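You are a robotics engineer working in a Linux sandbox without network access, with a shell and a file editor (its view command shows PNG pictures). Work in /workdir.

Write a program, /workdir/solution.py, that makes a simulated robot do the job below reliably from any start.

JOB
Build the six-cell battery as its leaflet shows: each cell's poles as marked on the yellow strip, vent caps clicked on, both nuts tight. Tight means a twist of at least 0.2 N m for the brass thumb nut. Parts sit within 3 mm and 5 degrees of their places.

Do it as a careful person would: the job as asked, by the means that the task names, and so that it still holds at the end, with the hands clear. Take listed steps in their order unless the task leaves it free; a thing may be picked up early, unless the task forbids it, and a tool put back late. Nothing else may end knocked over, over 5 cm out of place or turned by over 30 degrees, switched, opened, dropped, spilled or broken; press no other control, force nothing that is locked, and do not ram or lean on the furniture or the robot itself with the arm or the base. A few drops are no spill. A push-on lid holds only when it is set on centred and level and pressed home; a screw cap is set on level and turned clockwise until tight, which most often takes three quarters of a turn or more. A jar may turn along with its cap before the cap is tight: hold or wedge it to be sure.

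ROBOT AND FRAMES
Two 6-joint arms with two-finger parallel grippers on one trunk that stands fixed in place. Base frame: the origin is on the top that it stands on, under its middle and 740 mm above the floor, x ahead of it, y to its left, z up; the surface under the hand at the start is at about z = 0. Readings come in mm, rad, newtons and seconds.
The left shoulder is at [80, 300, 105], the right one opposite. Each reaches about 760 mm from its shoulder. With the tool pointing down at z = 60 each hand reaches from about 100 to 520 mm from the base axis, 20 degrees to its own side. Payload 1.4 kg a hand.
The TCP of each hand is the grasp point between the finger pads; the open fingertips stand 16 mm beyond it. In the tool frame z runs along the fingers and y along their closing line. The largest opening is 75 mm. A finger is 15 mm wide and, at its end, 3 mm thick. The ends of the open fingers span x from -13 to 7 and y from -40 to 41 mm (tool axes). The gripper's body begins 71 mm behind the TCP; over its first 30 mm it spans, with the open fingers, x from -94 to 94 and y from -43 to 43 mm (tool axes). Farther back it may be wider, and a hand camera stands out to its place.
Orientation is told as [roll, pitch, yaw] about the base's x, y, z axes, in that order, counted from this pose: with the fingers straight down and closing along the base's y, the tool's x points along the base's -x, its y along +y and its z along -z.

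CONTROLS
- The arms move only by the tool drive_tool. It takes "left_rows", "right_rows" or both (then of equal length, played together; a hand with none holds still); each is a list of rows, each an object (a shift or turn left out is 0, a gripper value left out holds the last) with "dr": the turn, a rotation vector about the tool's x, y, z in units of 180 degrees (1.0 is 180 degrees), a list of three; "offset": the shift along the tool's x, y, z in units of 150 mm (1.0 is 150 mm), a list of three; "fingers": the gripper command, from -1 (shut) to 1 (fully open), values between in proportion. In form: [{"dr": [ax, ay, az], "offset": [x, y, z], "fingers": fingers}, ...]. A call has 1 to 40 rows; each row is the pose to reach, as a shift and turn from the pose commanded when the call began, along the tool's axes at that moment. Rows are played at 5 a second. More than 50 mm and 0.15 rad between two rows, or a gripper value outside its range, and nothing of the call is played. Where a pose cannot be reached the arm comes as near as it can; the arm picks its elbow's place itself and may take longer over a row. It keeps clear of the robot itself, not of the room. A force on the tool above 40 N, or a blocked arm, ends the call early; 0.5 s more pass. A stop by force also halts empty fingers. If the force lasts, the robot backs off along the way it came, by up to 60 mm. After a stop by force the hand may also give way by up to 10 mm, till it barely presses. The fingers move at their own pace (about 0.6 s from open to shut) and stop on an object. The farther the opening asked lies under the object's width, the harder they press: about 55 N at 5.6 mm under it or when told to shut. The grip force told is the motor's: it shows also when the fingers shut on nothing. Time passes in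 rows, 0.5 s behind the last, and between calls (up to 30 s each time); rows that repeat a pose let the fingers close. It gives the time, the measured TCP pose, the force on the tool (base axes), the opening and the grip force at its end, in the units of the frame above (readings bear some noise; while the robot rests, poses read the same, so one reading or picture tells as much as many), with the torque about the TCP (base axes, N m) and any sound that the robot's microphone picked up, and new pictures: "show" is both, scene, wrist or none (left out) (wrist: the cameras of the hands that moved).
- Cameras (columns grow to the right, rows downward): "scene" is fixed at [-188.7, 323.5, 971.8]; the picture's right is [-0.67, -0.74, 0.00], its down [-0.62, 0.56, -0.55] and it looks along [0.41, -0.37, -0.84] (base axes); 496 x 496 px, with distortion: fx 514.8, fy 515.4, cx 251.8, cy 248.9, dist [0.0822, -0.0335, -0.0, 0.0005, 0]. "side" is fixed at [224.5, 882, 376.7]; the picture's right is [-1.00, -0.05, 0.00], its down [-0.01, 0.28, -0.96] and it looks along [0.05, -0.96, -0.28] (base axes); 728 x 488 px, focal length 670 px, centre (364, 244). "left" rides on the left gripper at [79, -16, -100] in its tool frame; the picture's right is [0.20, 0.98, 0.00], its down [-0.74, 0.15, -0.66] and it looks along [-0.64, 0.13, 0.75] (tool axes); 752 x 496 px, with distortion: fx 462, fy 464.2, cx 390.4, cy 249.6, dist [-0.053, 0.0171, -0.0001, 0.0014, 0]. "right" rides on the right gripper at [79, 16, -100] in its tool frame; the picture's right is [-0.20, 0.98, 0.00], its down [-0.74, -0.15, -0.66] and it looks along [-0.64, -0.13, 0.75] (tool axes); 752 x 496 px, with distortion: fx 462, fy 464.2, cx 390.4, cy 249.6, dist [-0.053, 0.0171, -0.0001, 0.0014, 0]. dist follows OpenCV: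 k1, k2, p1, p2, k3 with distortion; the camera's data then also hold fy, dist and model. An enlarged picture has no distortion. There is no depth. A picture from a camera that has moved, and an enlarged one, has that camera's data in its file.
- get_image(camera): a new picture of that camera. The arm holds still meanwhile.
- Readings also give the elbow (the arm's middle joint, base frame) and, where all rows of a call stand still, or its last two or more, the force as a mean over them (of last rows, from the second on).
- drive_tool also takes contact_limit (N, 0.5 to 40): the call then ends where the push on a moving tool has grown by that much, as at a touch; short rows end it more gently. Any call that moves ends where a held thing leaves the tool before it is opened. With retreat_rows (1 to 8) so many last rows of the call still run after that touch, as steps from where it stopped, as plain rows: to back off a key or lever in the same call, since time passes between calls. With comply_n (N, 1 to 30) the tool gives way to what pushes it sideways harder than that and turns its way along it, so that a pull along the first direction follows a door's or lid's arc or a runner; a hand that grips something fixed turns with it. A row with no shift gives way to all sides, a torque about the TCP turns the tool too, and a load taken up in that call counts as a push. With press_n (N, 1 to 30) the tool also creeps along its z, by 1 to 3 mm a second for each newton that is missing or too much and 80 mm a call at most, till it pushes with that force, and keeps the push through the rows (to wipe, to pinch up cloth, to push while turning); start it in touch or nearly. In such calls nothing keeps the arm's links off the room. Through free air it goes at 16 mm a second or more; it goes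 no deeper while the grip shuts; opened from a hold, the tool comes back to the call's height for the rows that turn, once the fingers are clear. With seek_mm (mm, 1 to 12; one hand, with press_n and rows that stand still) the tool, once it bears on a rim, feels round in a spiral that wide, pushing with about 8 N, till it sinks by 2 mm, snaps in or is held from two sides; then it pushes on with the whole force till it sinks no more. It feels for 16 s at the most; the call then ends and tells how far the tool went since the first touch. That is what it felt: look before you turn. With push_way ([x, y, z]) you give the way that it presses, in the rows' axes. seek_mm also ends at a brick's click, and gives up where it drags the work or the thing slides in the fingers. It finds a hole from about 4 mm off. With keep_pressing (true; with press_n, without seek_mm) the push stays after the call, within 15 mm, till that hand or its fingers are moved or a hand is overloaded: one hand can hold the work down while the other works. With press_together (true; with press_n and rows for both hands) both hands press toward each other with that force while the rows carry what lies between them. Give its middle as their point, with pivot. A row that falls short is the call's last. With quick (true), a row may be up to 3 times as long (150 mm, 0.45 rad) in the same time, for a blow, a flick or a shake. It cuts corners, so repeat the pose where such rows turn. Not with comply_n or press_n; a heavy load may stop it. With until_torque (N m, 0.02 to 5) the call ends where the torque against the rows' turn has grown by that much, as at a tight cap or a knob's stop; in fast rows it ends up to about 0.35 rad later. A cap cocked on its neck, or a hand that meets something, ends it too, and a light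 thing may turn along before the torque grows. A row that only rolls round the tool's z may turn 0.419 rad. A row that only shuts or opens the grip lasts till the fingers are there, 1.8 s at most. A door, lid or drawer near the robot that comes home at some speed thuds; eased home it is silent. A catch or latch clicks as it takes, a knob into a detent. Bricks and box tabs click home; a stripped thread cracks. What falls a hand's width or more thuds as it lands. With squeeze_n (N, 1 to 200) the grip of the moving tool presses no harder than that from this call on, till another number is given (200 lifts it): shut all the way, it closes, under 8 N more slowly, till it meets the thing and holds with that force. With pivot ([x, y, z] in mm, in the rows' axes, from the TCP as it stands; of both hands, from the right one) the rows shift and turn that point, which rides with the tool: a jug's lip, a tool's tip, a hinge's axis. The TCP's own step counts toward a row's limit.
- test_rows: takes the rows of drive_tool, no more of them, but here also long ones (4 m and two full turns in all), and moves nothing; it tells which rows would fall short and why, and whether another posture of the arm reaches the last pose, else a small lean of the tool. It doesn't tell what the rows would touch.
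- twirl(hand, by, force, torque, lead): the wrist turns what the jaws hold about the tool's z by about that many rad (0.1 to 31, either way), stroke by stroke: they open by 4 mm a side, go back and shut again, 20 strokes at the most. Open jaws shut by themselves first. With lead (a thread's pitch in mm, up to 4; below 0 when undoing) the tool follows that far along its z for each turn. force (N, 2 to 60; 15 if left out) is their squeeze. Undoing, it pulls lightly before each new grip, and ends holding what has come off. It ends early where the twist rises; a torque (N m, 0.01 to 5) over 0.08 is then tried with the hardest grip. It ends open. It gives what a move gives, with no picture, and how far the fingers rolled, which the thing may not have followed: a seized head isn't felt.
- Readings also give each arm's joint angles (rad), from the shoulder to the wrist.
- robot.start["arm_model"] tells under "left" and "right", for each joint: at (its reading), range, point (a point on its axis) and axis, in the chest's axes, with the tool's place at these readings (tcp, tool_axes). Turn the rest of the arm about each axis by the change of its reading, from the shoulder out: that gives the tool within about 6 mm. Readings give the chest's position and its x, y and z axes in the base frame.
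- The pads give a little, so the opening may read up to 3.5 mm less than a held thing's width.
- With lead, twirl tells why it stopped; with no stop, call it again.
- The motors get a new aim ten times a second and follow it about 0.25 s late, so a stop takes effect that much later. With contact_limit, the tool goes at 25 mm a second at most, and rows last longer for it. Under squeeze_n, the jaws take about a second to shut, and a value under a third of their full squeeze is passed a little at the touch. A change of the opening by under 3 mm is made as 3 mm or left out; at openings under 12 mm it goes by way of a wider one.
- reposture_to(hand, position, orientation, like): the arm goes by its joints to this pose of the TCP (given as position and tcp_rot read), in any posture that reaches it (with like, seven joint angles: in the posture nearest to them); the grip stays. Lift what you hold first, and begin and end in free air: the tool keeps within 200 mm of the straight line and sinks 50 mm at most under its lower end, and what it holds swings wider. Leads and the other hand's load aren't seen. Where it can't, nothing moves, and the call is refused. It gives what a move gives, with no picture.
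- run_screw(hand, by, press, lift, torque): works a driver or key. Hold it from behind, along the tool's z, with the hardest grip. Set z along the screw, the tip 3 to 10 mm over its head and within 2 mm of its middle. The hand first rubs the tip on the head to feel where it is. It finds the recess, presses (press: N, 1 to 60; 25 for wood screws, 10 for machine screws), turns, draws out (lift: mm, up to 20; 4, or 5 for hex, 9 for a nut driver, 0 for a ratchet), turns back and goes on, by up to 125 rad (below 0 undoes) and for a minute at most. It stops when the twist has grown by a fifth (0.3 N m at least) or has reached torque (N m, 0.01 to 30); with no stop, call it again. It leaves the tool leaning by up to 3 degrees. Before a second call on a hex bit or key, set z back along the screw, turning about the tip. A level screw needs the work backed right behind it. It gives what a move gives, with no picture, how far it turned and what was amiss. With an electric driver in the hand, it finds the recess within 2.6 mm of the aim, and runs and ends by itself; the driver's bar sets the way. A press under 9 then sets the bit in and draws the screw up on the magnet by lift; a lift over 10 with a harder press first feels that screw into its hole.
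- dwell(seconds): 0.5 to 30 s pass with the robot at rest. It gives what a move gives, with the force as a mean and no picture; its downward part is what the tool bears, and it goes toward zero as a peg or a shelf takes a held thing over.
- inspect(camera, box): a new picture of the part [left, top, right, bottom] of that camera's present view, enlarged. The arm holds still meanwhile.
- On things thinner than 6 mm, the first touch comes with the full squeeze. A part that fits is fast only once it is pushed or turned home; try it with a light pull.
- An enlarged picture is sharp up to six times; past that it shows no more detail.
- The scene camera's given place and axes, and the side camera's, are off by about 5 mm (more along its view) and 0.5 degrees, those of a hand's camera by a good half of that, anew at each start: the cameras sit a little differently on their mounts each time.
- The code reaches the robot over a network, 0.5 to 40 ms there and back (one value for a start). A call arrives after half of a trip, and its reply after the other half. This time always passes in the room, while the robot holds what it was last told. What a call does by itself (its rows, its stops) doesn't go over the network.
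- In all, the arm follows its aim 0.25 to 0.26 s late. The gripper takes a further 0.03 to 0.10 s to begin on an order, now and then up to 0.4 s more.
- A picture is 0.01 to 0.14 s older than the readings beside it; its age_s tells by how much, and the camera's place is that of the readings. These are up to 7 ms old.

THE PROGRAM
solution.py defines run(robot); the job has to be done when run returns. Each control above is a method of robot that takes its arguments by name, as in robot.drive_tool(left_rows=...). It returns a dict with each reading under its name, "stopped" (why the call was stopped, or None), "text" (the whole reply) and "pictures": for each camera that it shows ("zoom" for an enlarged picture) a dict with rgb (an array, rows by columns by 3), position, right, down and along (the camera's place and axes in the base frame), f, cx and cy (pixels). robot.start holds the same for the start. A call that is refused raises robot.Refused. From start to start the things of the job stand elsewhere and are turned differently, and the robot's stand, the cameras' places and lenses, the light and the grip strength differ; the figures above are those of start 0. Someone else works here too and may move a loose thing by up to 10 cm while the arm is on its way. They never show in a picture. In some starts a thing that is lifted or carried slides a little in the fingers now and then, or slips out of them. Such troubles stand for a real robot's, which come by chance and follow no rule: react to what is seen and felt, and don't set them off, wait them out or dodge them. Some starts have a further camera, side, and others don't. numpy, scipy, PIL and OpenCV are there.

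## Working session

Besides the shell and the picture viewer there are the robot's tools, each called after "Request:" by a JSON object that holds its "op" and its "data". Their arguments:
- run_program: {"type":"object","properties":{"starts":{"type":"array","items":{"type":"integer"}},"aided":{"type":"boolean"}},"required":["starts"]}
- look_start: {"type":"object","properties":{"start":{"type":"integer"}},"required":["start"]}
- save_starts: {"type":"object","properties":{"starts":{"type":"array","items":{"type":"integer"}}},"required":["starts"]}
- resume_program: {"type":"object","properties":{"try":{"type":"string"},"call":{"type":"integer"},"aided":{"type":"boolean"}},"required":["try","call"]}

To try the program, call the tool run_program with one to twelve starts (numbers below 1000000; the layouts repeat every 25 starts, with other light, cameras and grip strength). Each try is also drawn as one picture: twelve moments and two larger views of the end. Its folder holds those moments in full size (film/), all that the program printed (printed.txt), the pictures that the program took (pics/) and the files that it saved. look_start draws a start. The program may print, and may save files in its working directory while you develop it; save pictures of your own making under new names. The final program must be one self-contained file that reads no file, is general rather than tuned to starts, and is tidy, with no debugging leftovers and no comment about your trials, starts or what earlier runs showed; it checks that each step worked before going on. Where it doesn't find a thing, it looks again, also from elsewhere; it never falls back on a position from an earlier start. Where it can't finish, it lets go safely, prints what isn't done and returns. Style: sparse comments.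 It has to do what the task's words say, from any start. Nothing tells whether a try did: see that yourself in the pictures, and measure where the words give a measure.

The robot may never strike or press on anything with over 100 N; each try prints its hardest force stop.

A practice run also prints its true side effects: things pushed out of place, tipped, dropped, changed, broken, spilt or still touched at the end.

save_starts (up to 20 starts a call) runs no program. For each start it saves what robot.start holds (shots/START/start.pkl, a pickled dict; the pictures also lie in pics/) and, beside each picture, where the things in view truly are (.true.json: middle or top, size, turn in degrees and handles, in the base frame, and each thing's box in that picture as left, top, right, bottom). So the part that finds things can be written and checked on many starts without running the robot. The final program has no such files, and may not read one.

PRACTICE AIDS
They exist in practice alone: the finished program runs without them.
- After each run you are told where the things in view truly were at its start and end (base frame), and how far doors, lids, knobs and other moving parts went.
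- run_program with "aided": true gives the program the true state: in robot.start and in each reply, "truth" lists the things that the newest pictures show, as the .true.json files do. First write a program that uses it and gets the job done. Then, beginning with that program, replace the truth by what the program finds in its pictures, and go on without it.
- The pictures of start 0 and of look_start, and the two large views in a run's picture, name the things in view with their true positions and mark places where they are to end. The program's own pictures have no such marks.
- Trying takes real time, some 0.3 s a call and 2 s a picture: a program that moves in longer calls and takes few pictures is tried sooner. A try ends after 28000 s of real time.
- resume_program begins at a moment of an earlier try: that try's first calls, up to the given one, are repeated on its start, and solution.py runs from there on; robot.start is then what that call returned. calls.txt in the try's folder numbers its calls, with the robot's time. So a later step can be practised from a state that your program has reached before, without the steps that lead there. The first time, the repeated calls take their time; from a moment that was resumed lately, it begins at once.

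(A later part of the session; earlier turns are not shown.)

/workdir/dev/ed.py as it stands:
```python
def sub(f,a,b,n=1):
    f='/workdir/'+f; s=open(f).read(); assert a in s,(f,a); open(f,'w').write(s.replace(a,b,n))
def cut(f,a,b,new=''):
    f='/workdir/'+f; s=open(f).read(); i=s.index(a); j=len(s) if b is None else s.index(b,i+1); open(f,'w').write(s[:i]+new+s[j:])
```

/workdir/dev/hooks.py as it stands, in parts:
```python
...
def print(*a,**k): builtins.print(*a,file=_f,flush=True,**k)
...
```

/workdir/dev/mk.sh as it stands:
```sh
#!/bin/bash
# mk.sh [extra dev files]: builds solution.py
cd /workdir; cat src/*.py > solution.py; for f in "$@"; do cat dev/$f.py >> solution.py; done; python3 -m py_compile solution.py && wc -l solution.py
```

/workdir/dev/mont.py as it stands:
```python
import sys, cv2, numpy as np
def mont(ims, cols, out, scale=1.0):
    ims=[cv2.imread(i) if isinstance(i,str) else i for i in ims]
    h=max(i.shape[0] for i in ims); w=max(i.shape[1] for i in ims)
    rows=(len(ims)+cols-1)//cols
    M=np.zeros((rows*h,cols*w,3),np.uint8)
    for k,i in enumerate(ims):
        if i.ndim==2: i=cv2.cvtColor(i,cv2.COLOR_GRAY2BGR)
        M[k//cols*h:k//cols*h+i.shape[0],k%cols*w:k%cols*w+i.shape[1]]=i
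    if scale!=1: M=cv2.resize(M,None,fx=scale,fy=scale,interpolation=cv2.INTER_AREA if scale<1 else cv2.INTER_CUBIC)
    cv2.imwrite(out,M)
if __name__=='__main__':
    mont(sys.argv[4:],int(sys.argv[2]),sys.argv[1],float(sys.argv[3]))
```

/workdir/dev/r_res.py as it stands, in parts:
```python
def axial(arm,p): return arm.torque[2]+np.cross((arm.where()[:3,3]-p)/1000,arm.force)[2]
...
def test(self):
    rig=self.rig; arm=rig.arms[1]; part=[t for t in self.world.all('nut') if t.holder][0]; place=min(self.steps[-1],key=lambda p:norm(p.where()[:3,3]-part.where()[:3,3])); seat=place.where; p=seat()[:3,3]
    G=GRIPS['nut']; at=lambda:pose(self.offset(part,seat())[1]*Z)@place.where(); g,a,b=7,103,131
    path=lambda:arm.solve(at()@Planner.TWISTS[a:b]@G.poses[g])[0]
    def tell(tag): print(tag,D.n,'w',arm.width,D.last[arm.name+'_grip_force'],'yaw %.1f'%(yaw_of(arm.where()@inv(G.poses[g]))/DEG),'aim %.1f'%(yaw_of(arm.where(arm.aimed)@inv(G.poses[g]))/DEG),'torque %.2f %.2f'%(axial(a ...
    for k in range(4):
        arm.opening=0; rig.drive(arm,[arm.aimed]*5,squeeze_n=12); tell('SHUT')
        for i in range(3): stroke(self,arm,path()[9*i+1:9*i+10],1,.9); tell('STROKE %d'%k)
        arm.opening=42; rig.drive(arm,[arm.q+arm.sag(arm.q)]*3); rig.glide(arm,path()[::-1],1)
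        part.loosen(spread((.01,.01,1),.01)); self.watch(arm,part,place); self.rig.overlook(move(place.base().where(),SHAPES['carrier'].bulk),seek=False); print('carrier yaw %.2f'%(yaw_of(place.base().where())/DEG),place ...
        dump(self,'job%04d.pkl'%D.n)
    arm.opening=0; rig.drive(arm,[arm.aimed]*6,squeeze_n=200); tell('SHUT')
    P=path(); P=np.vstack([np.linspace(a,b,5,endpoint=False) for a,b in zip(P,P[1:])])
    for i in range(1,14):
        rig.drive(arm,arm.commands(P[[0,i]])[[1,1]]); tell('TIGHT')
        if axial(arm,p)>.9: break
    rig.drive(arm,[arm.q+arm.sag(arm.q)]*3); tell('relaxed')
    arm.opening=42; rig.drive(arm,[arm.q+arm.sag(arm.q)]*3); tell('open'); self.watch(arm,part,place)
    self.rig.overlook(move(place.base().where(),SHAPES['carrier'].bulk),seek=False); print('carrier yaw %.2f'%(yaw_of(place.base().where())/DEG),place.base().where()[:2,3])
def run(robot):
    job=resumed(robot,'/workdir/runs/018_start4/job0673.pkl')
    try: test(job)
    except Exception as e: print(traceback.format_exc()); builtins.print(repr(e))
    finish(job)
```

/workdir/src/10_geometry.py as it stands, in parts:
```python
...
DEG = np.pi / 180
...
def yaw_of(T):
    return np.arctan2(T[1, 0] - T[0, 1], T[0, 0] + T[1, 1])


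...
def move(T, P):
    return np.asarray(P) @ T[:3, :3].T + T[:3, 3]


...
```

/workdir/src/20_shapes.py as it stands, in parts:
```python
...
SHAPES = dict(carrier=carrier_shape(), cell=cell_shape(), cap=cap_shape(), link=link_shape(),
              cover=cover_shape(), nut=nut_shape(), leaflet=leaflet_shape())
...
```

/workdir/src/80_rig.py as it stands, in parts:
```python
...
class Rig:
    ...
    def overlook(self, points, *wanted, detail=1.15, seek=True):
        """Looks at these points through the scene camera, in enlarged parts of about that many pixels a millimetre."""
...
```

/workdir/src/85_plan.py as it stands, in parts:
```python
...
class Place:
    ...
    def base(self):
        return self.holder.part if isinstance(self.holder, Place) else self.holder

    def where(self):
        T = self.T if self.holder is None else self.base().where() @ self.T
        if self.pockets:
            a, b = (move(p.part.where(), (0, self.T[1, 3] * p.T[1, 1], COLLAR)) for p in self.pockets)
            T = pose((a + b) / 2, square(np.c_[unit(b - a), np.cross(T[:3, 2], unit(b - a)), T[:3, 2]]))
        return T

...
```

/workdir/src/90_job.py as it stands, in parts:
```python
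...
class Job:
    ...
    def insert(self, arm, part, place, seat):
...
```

View /workdir/dev/m1.png

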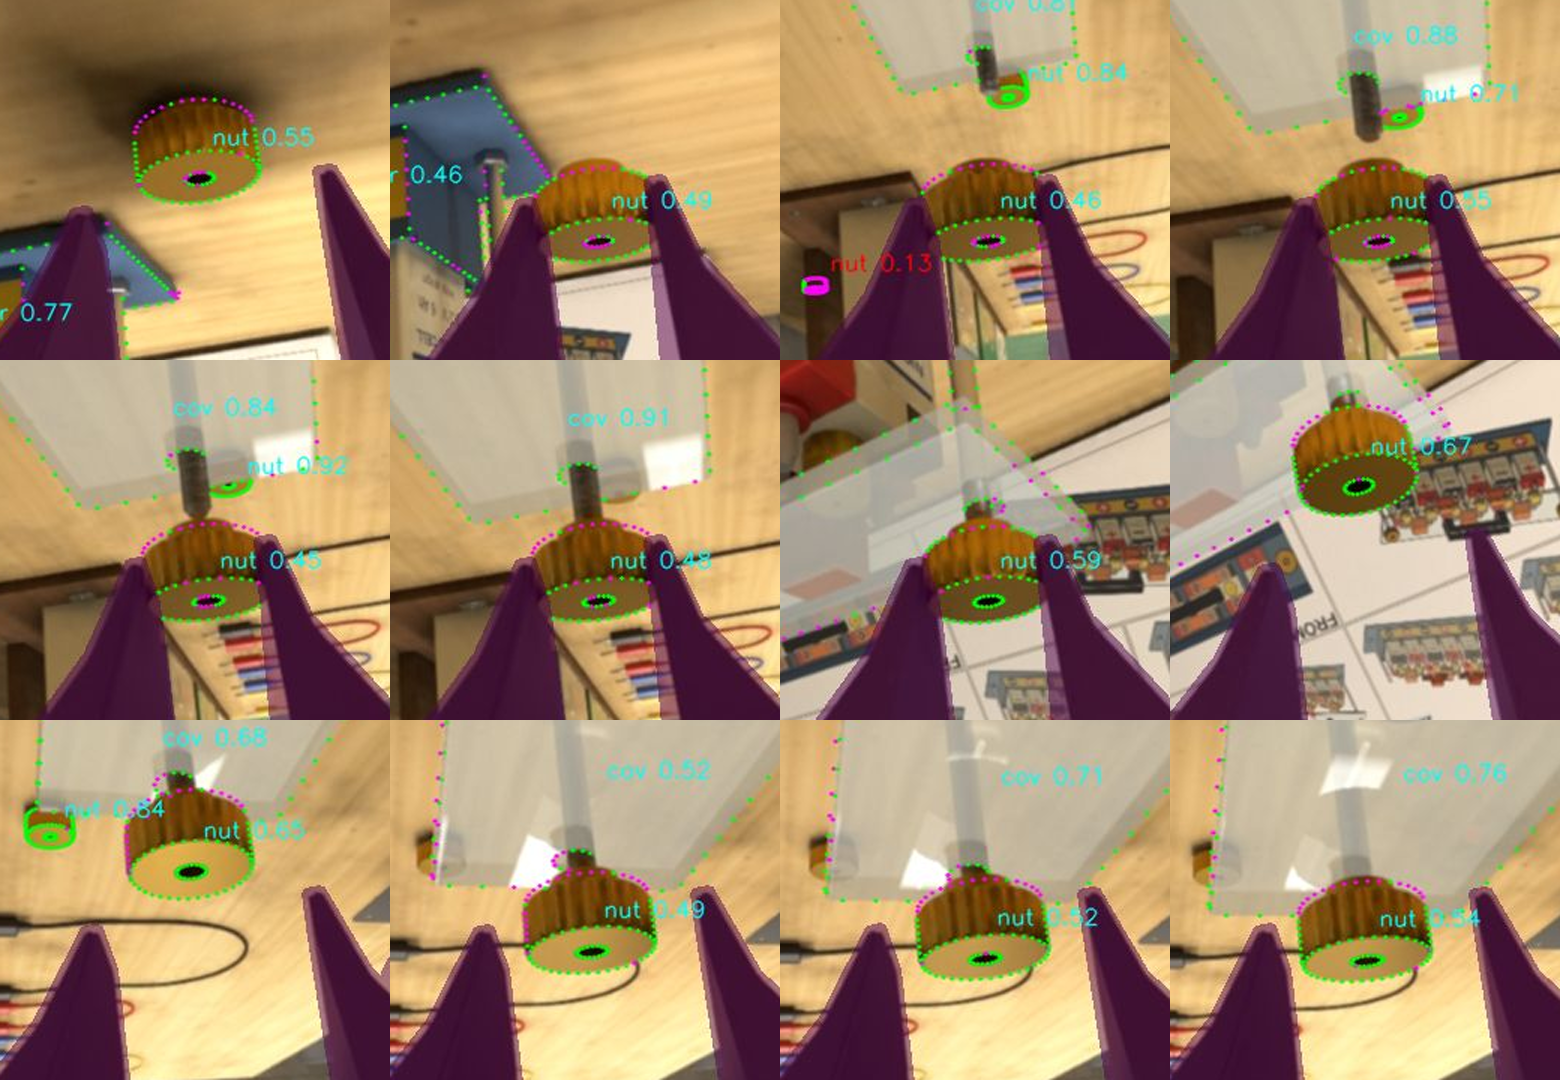

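Request:
{"op": "resume_program", "data": {"try": "018_start4", "call": 673, "aided": true}}

```text
start 4: the program ran to its end; ended at 1183 s after 50 calls; force stops 0; side effects: none; picture: runs/019_start4/film.png
truly, at the start (base frame, mm): blue cell carrier middle [354.0, -104.0, 72.0], turned -88.0 degrees; wet cell middle [324.0, 335.0, 53.0], turned 72.0 degrees; wet cell middle [407.0, 152.0, 53.0], turned 16.0 degrees; wet cell middle [498.0, 184.0, 53.0], turned -38.0 degrees; wet cell middle [198.0, -3.0, 53.0], turned 17.0 degrees; wet cell middle [561.0, 268.0, 53.0], turned -20.0 degrees; wet cell middle [459.0, 268.0, 53.0], turned -78.0 degrees; cell link middle [448.0, -281.0, 12.0], turned -41.0 degrees; cell link middle [188.0, -490.0, 12.0], turned -7.0 degrees; cell link middle [576.0, -453.0, 12.0], turned -4.0 degrees; cell link middle [121.0, -41.0, 12.0], turned -160.0 degrees; cell link middle [140.0, -184.0, 12.0], turned -57.0 degrees; clear cover middle [467.0, -62.0, 20.0], turned -88.0 degrees; vent cap middle [528.0, -411.0, 8.0], turned 92.0 degrees; vent cap middle [231.0, -305.0, 8.0], turned 39.0 degrees; vent cap middle [484.0, -389.0, 8.0], turned -143.0 degrees
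truly, at the end (base frame, mm): blue cell carrier middle [354.0, -104.0, 72.0], turned -88.0 degrees; wet cell middle [352.0, -41.0, 61.0], turned 92.0 degrees; wet cell middle [350.0, 1.0, 61.0], turned -88.0 degrees; wet cell middle [356.0, -209.0, 61.0], turned 92.0 degrees; wet cell middle [355.0, -167.0, 61.0], turned -88.0 degrees; wet cell middle [354.0, -125.0, 61.0], turned 92.0 degrees; wet cell middle [353.0, -83.0, 61.0], turned -88.0 degrees; cell link middle [337.0, -146.0, 113.0], turned -88.0 degrees; cell link middle [334.0, -63.0, 113.0], turned -89.0 degrees; cell link middle [373.0, -188.0, 113.0], turned 92.0 degrees; cell link middle [371.0, -104.0, 113.0], turned -89.0 degrees; cell link middle [367.0, -20.0, 113.0], turned -87.0 degrees; clear cover middle [353.0, -104.0, 145.0], turned -88.0 degrees; vent cap middle [354.0, -125.0, 106.0], turned 103.0 degrees; vent cap middle [352.0, -41.0, 106.0], turned -5.0 degrees; vent cap middle [350.0, 1.0, 106.0], turned 117.0 degrees
```

```bash
cd /workdir && cat runs/019_start4/log.txt | grep -v "look" | cut -c1-190; python3 - <<'E'
import cv2,glob,sys
sys.path.insert(0,'dev')
from mont import mont
fs=sorted(glob.glob('runs/019_start4/pics/*right.png'))[-5:]
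ims=[cv2.resize(cv2.imread(f)[130:270,310:450],None,fx=2.2,fy=2.2,interpolation=cv2.INTER_CUBIC) for f in fs]
mont(ims,5,'dev/m1.png',1)
E
```

```text
SHUT 674 w 25.5 9.9 yaw 117.1 aim 117.2 torque -0.08 -0.06 [-4.3 -2.1 -0.3] lag [ -3.  21. -14.   8.  13.   3.]
STROKE 0 675 w 25.5 10.2 yaw 72.1 aim 71.2 torque 0.07 0.06 [3.5 3.2 1.6] lag [  3. -14.  13.   7. -16. -13.]
STROKE 0 676 w 25.5 10.0 yaw 27.1 aim 26.3 torque 0.09 0.07 [-1.4 -4.5  0.3] lag [  5.  28. -13.  23. -11. -14.]
STROKE 0 677 w 25.2 10.4 yaw -17.9 aim -18.5 torque 0.09 0.06 [-0.9 -5.5  0. ] lag [  5.  33. -24.  23.  -6. -17.]
   watch True sd [0.36 0.32 0.34] [0.16 0.16 1.3 ] rel [1.65 0.93 0.5 ] [-0.34 -0.22 68.78]
carrier yaw -88.16 [ 352.63 -108.68]
SHUT 682 w 24.9 9.6 yaw 116.9 aim 117.1 torque -0.02 0.01 [-4.6 -3.1 -0.6] lag [ -1.  22. -19.  10.  11.   3.]
STROKE 1 683 w 24.9 8.9 yaw 72.3 aim 71.3 torque 0.08 0.07 [2.7 2.3 1.6] lag [  4. -14.  10.   7. -16. -17.]
STROKE 1 684 w 24.9 9.1 yaw 27.4 aim 26.4 torque 0.06 0.05 [-1.8 -3.3 -1.4] lag [  5.  29. -16.  23. -13. -18.]
STROKE 1 685 w 24.9 8.8 yaw -17.8 aim -18.4 torque 0.06 0.04 [-1.5 -3.8 -0.6] lag [  5.  32. -25.  22.  -8. -16.]
   watch True sd [0.35 0.31 0.34] [0.15 0.16 1.28] rel [1.64 0.98 0.18] [-0.33 -0.23 68.7 ]
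carrier yaw -88.15 [ 352.63 -108.65]
SHUT 690 w 25.5 7.4 yaw 117.2 aim 117.2 torque -0.05 -0.04 [-2.7 -0.4  0.2] lag [ -2.  22. -14.   6.  10.   2.]
STROKE 2 691 w 25.5 7.8 yaw 72.3 aim 71.2 torque 0.06 0.06 [2.6 2.9 1.9] lag [  4. -14.  14.   6. -17. -17.]
STROKE 2 692 w 25.5 7.4 yaw 27.3 aim 26.4 torque 0.07 0.05 [-1.9 -4.  -0.1] lag [  4.  29. -13.  22. -10. -18.]
STROKE 2 693 w 25.5 7.9 yaw -17.9 aim -18.4 torque 0.12 0.09 [-2.7 -5.2 -0.2] lag [  7.  31. -20.  18. -12. -17.]
   watch True sd [0.34 0.31 0.34] [0.14 0.15 1.25] rel [ 1.59  1.07 -0.11] [-0.33 -0.22 68.65]
carrier yaw -88.14 [ 352.63 -108.63]
SHUT 698 w 24.9 16.3 yaw 117.3 aim 117.3 torque -0.05 -0.04 [-2.2 -0.9  0.4] lag [ -3.  21. -15.   6.  10.   2.]
STROKE 3 699 w 24.9 15.6 yaw 72.2 aim 71.1 torque 0.05 0.05 [2.9 3.1 2.9] lag [  4. -17.  17.   5. -19. -17.]
STROKE 3 700 w 24.9 15.6 yaw 27.3 aim 26.4 torque 0.11 0.10 [-2.1 -3.2  0.7] lag [  4.  29. -16.  26.  -9. -17.]
STROKE 3 701 w 24.6 15.3 yaw -17.7 aim -18.4 torque 0.08 0.05 [-2.6 -5.2 -0.4] lag [  6.  28. -17.  17.  -8. -20.]
   watch True sd [0.34 0.3  0.34] [0.14 0.15 1.23] rel [ 1.53  1.18 -0.65] [-0.33 -0.2  68.58]
carrier yaw -88.14 [ 352.62 -108.61]
SHUT 706 w 24.6 59.1 yaw 117.5 aim 117.5 torque -0.07 -0.05 [-3.5 -1.9  0. ] lag [ -3.  19. -11.   4.  10.   1.]
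TIGHT 707 w 24.6 59.1 yaw 115.6 aim 115.5 torque 0.04 0.02 [4.6 3.8 3.8] lag [  5. -22.  15.  -9. -20.  -3.]
TIGHT 708 w 24.6 58.8 yaw 115.0 aim 114.5 torque 0.08 0.06 [4.5 4.1 3.6] lag [  3. -26.  21. -15. -21. -10.]
TIGHT 709 w 24.6 58.6 yaw 113.8 aim 113.4 torque 0.07 0.06 [4.  2.8 3.1] lag [  3. -24.  18. -12. -19.  -6.]
TIGHT 710 w 24.6 59.4 yaw 112.7 aim 112.4 torque 0.07 0.06 [3.9 2.7 3.6] lag [  2. -25.  19. -13. -18.  -6.]
TIGHT 711 w 24.6 58.7 yaw 112.0 aim 111.3 torque 0.07 0.06 [4.6 2.8 3.2] lag [  3. -28.  24. -18. -21. -13.]
TIGHT 712 w 24.6 59.2 yaw 110.8 aim 110.3 torque 0.11 0.10 [4.2 3.5 2.6] lag [  3. -23.  17. -11. -19.  -7.]
TIGHT 713 w 24.6 59.2 yaw 110.0 aim 109.3 torque 0.02 0.01 [4.3 2.2 3.3] lag [  3. -28.  25. -19. -20. -13.]
TIGHT 714 w 24.6 59.2 yaw 108.9 aim 108.3 torque 0.05 0.04 [3.4 2.8 2.6] lag [  2. -25.  20. -14. -18. -10.]
TIGHT 715 w 24.6 58.7 yaw 107.8 aim 107.3 torque 0.08 0.06 [4.3 3.3 3.4] lag [  5. -22.  14.  -8. -22.  -9.]
TIGHT 716 w 24.6 58.6 yaw 107.0 aim 106.2 torque 0.09 0.08 [4.2 3.3 2.7] lag [  4. -25.  19. -13. -22. -13.]
TIGHT 717 w 24.6 59.2 yaw 106.0 aim 105.2 torque 0.06 0.05 [3.4 2.4 3. ] lag [  4. -24.  17. -13. -22. -13.]
TIGHT 718 w 24.6 59.0 yaw 105.2 aim 104.2 torque 0.09 0.08 [4.4 3.6 2.1] lag [  5. -26.  21. -17. -23. -18.]
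TIGHT 719 w 24.6 58.7 yaw 104.1 aim 103.2 torque 0.07 0.06 [3.8 2.8 1.8] lag [  5. -26.  21. -16. -21. -16.]
relaxed 720 w 24.6 59.2 yaw 104.0 aim 104.2 torque -0.04 -0.04 [ 0.3  0.4 -0.5] lag [ 3. -1. -2. -3.  0. -1.]
open 721 w 41.8 0.1 yaw 103.9 aim 104.1 torque 0.02 0.02 [0.1 1.2 0.5] lag [ 1. -0. -1. -3.  3.  2.]
   watch True sd [0.33 0.3  0.29] [0.13 0.14 1.2 ] rel [ 1.62  1.29 -0.47] [-0.32 -0.2  68.53]
carrier yaw -88.13 [ 352.61 -108.6 ]
```

View /workdir/dev/m1.png

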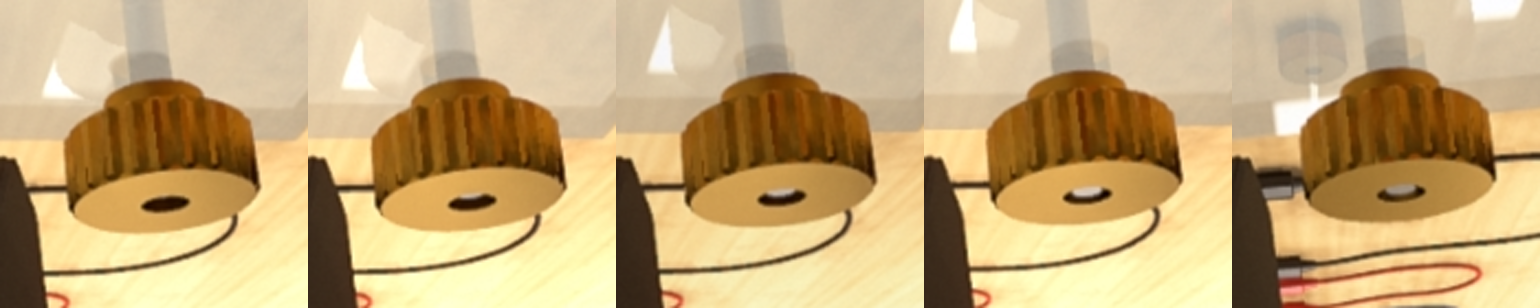

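```bash
cd /workdir && python3 - <<'E'
import sys; sys.path.insert(0,'dev')
from ed import *
f='dev/r_res.py'
sub(f,"018_start4/job0673","019_start4/job0705")
sub(f,"    for k in range(4):\n","    hot=0\n    for k in range(9):\n        if hot>2: break\n")
sub(f,"tell('STROKE %d'%k)","tell('STROKE %d'%k); hot+=axial(arm,p)>.18")
sub(f,"self.rig.overlook(move(place.base().where(),SHAPES['carrier'].bulk),seek=False); print('carrier yaw %.2f'%(yaw_of(place.base().where())/DEG),place.base().where()[:2,3])\n        dump","\n        dump")
E
dev/mk.sh hooks r_res
```

```text
2102 solution.py
```

Request:
{"op": "resume_program", "data": {"try": "019_start4", "call": 705}}

```text
start 4: the program ran to its end; ended at 1338 s after 71 calls; force stops 0; side effects: none; picture: runs/020_start4/film.png
truly, at the start (base frame, mm): blue cell carrier middle [354.0, -104.0, 72.0], turned -88.0 degrees; wet cell middle [324.0, 335.0, 53.0], turned 72.0 degrees; wet cell middle [407.0, 152.0, 53.0], turned 16.0 degrees; wet cell middle [498.0, 184.0, 53.0], turned -38.0 degrees; wet cell middle [198.0, -3.0, 53.0], turned 17.0 degrees; wet cell middle [561.0, 268.0, 53.0], turned -20.0 degrees; wet cell middle [459.0, 268.0, 53.0], turned -78.0 degrees; cell link middle [448.0, -281.0, 12.0], turned -41.0 degrees; cell link middle [188.0, -490.0, 12.0], turned -7.0 degrees; cell link middle [576.0, -453.0, 12.0], turned -4.0 degrees; cell link middle [121.0, -41.0, 12.0], turned -160.0 degrees; cell link middle [140.0, -184.0, 12.0], turned -57.0 degrees; clear cover middle [467.0, -62.0, 20.0], turned -88.0 degrees; vent cap middle [528.0, -411.0, 8.0], turned 92.0 degrees; vent cap middle [231.0, -305.0, 8.0], turned 39.0 degrees; vent cap middle [484.0, -389.0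, 8.0], turned -143.0 degrees
truly, at the end (base frame, mm): blue cell carrier middle [354.0, -104.0, 72.0], turned -88.0 degrees; wet cell middle [352.0, -41.0, 61.0], turned 92.0 degrees; wet cell middle [350.0, 1.0, 61.0], turned -88.0 degrees; wet cell middle [356.0, -209.0, 61.0], turned 92.0 degrees; wet cell middle [355.0, -167.0, 61.0], turned -88.0 degrees; wet cell middle [354.0, -125.0, 61.0], turned 92.0 degrees; wet cell middle [353.0, -83.0, 61.0], turned -88.0 degrees; cell link middle [334.0, -63.0, 113.0], turned -89.0 degrees; cell link middle [373.0, -188.0, 113.0], turned 92.0 degrees; cell link middle [371.0, -104.0, 113.0], turned -89.0 degrees; cell link middle [368.0, -21.0, 113.0], turned -87.0 degrees; clear cover middle [352.0, -103.0, 150.0], turned -89.0 degrees; vent cap middle [353.0, -83.0, 106.0], turned -80.0 degrees; vent cap middle [352.0, -41.0, 106.0], turned -5.0 degrees; vent cap middle [350.0, 1.0, 106.0], turned 117.0 degrees; brass thumb nut middle [354.0, 262.0, 8.0], turned -80.0 degrees
```

```bash
cd /workdir && cat runs/020_start4/log.txt | grep -v "look" | cut -c1-150
```

```text
SHUT 706 w 25.2 14.2 yaw 117.4 aim 117.5 torque -0.03 -0.02 [-1.3 -1.2  1.3] lag [ -3.  17. -10.   3.  10.   5.]
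STROKE 0 707 w 25.2 14.1 yaw 71.9 aim 71.0 torque 0.08 0.08 [2.6 3.3 1.8] lag [  5. -14.  11.  11. -17. -13.]
STROKE 0 708 w 25.2 14.4 yaw 27.3 aim 26.4 torque 0.10 0.09 [-2.3 -3.5 -0.5] lag [  4.  27. -13.  23. -10. -17.]
STROKE 0 709 w 25.2 14.2 yaw -17.8 aim -18.4 torque 0.09 0.07 [-1.8 -4.9  0.4] lag [  7.  32. -23.  21.  -8. -18.]
   watch True sd [0.33 0.3  0.53] [0.14 0.14 1.2 ] rel [ 1.54  1.18 -1.14] [-0.31 -0.21 68.58]
SHUT 713 w 24.9 10.9 yaw 117.0 aim 117.2 torque -0.02 -0.01 [-1.1 -2.  -0.2] lag [ -2.  25. -20.  10.  10.   5.]
STROKE 1 714 w 24.9 10.4 yaw 72.4 aim 71.3 torque 0.10 0.09 [3.4 2.4 2.3] lag [  3. -19.  23.  -3. -15. -18.]
STROKE 1 715 w 24.9 10.9 yaw 27.2 aim 26.4 torque 0.06 0.05 [-1.7 -3.2  0.6] lag [  3.  32. -20.  28.  -5. -15.]
STROKE 1 716 w 24.9 10.6 yaw -17.8 aim -18.4 torque 0.07 0.05 [-2.  -3.6 -0.8] lag [  7.  33. -22.  19. -11. -18.]
   watch True sd [0.33 0.3  0.53] [0.13 0.14 1.18] rel [ 1.57  1.19 -1.63] [-0.31 -0.23 68.56]
SHUT 720 w 25.2 13.4 yaw 117.1 aim 117.2 torque 0.03 0.03 [-1.   0.4  1.3] lag [-3. 19. -9.  2. 12.  5.]
STROKE 2 721 w 25.2 13.5 yaw 72.5 aim 71.3 torque 0.06 0.05 [3.8 4.1 2.7] lag [  3. -18.  22.  -2. -17. -18.]
STROKE 2 722 w 25.2 12.8 yaw 27.5 aim 26.5 torque 0.09 0.08 [-1.8 -3.   0.2] lag [  6.  30. -15.  25. -15. -20.]
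STROKE 2 723 w 25.2 12.9 yaw -17.8 aim -18.4 torque 0.07 0.05 [-1.  -4.4  0.3] lag [  6.  31. -18.  18.  -8. -17.]
   watch True sd [0.33 0.3  0.54] [0.13 0.14 1.15] rel [ 1.6   1.19 -2.11] [-0.3  -0.24 68.53]
SHUT 727 w 24.9 15.1 yaw 117.2 aim 117.2 torque -0.01 0.01 [-3.1 -1.8  0.5] lag [-3. 15. -5. -3. 12.  1.]
STROKE 3 728 w 24.9 16.1 yaw 72.2 aim 71.3 torque 0.08 0.08 [2.9 4.1 1.6] lag [  2. -16.  17.   3. -12. -13.]
STROKE 3 729 w 24.9 15.5 yaw 27.3 aim 26.5 torque 0.08 0.07 [-1.6 -3.5 -0.1] lag [  5.  29. -16.  25. -10. -16.]
STROKE 3 730 w 24.9 14.9 yaw -17.8 aim -18.4 torque 0.06 0.03 [-1.8 -5.6 -0.3] lag [  7.  29. -18.  17.  -7. -17.]
   watch True sd [0.33 0.3  0.54] [0.13 0.13 1.13] rel [ 1.63  1.2  -2.33] [-0.3  -0.25 68.54]
SHUT 734 w 25.2 13.4 yaw 116.9 aim 117.2 torque -0.01 0.01 [-3.2 -2.   0.4] lag [ -1.  23. -19.  11.  10.   6.]
STROKE 4 735 w 25.2 13.4 yaw 72.7 aim 71.3 torque 0.07 0.07 [2.5 2.4 2.1] lag [  5. -15.  13.   9. -21. -22.]
STROKE 4 736 w 25.2 13.3 yaw 27.3 aim 26.4 torque 0.09 0.08 [-1.1 -1.9  0.1] lag [  4.  29. -15.  27.  -9. -17.]
STROKE 4 737 w 25.2 12.4 yaw -18.3 aim -18.4 torque 0.08 0.06 [-1.7 -4.8  0.1] lag [  7.  24. -10.  11.  -7.  -8.]
   watch True sd [0.33 0.3  0.54] [0.13 0.13 1.11] rel [ 1.65  1.2  -2.67] [-0.3  -0.27 68.46]
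SHUT 741 w 24.9 10.9 yaw 117.0 aim 117.2 torque 0.02 0.03 [-2.3 -1.6 -0.1] lag [ -3.  17. -10.   6.  12.   6.]
STROKE 5 742 w 24.9 11.3 yaw 72.4 aim 71.3 torque 0.09 0.08 [3.8 3.7 2.1] lag [  4. -16.  17.   5. -16. -16.]
STROKE 5 743 w 24.9 10.9 yaw 27.4 aim 26.5 torque 0.05 0.04 [-1.7 -3.9  0. ] lag [  6.  26. -12.  24. -12. -18.]
STROKE 5 744 w 24.9 11.2 yaw -17.9 aim -18.4 torque 0.06 0.04 [-1.3 -4.5  0.2] lag [  8.  27. -14.  16.  -9. -16.]
   watch True sd [0.33 0.3  0.53] [0.12 0.13 1.1 ] rel [ 1.67  1.21 -3.  ] [-0.29 -0.27 68.4 ]
SHUT 748 w 25.5 7.6 yaw 117.2 aim 117.2 torque -0.00 0.01 [-2.  -1.4 -0.3] lag [ -1.  22. -19.  10.   9.   1.]
STROKE 6 749 w 25.2 11.1 yaw 72.2 aim 71.3 torque 0.07 0.06 [3.  2.3 2. ] lag [  5. -14.  11.   7. -18. -14.]
STROKE 6 750 w 25.2 10.7 yaw 27.3 aim 26.4 torque 0.05 0.04 [-1.6 -3.5  0.1] lag [  4.  29. -18.  26.  -8. -17.]
STROKE 6 751 w 25.2 10.3 yaw -17.8 aim -18.4 torque 0.11 0.08 [-2.5 -4.3 -0.5] lag [  6.  37. -32.  29.  -9. -18.]
   watch True sd [0.33 0.3  0.54] [0.12 0.13 1.08] rel [ 1.7   1.22 -3.3 ] [-0.29 -0.27 68.35]
SHUT 755 w 24.9 15.9 yaw 117.1 aim 117.2 torque -0.03 -0.01 [-3.6 -1.8  0.3] lag [-3. 15. -7.  1. 12.  4.]
STROKE 7 756 w 25.2 11.3 yaw 72.6 aim 71.3 torque 0.17 0.16 [3.3 2.3 2. ] lag [  6. -17.  15.  -2. -22. -21.]
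STROKE 7 757 w 24.9 8.8 yaw 28.1 aim 26.4 torque 0.22 0.20 [-2.  -3.4  0.6] lag [  5.  29. -12.   9. -20. -28.]
STROKE 7 758 w 25.2 11.3 yaw -17.3 aim -18.4 torque 0.18 0.16 [-0.7 -4.6  0.1] lag [  7.  33. -27.  28.  -8. -28.]
   watch True sd [0.33 0.3  0.54] [0.12 0.13 1.06] rel [ 1.72  1.22 -3.43] [-0.29 -0.28 68.33]
SHUT 762 w 24.9 15.9 yaw 116.9 aim 117.2 torque -0.03 -0.01 [-3.7 -1.2 -0.1] lag [ -3.  22. -14.   7.  10.   7.]
STROKE 8 763 w 25.2 13.0 yaw 72.5 aim 71.3 torque 0.15 0.14 [3.4 1.3 3.5] lag [  5. -15.  20.  -5. -18. -20.]
STROKE 8 764 w 24.9 10.1 yaw 28.2 aim 26.5 torque 0.22 0.20 [-2.4 -3.9  0.4] lag [  3.  30. -11.  14. -16. -31.]
STROKE 8 765 w 25.2 13.1 yaw -18.0 aim -18.4 torque 0.16 0.14 [-0.6 -6.2  0.5] lag [  7.  27. -12.  17.   2. -17.]
   watch True sd [0.33 0.3  0.53] [0.12 0.12 1.05] rel [ 1.73  1.22 -3.47] [-0.29 -0.28 68.25]
SHUT 769 w 24.4 58.8 yaw 117.3 aim 117.2 torque -0.07 -0.04 [-4.6 -2.8  0.1] lag [ -4.  21. -16.   8.  13.  -0.]
TIGHT 770 w 24.4 59.3 yaw 117.0 aim 115.3 torque 0.58 0.54 [6.7 4.  4.7] lag [  0. -24.  14. -16. -16. -31.]
TIGHT 771 w 24.4 59.0 yaw 117.0 aim 114.4 torque 0.76 0.74 [5.3 2.4 3. ] lag [  2. -32.  29. -32. -19. -51.]
TIGHT 772 w 24.4 59.5 yaw 116.5 aim 113.6 torque 0.95 0.92 [7.8 4.3 3.7] lag [  2. -27.  20. -26. -20. -59.]
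relaxed 773 w 24.4 58.5 yaw 116.5 aim 116.5 torque 0.31 0.30 [2.6 2.5 1.3] lag [ 3.  1. -6.  0. -1. -3.]
open 774 w 42.3 0.1 yaw 116.5 aim 116.6 torque 0.02 0.01 [0.8 1.5 0.1] lag [ 1.  0. -3. -2.  2. -0.]
   watch True sd [0.33 0.29 0.46] [0.12 0.12 1.03] rel [ 1.74  1.22 -3.16] [-0.28 -0.27 68.24]
carrier yaw -88.13 [ 352.62 -108.62]
```

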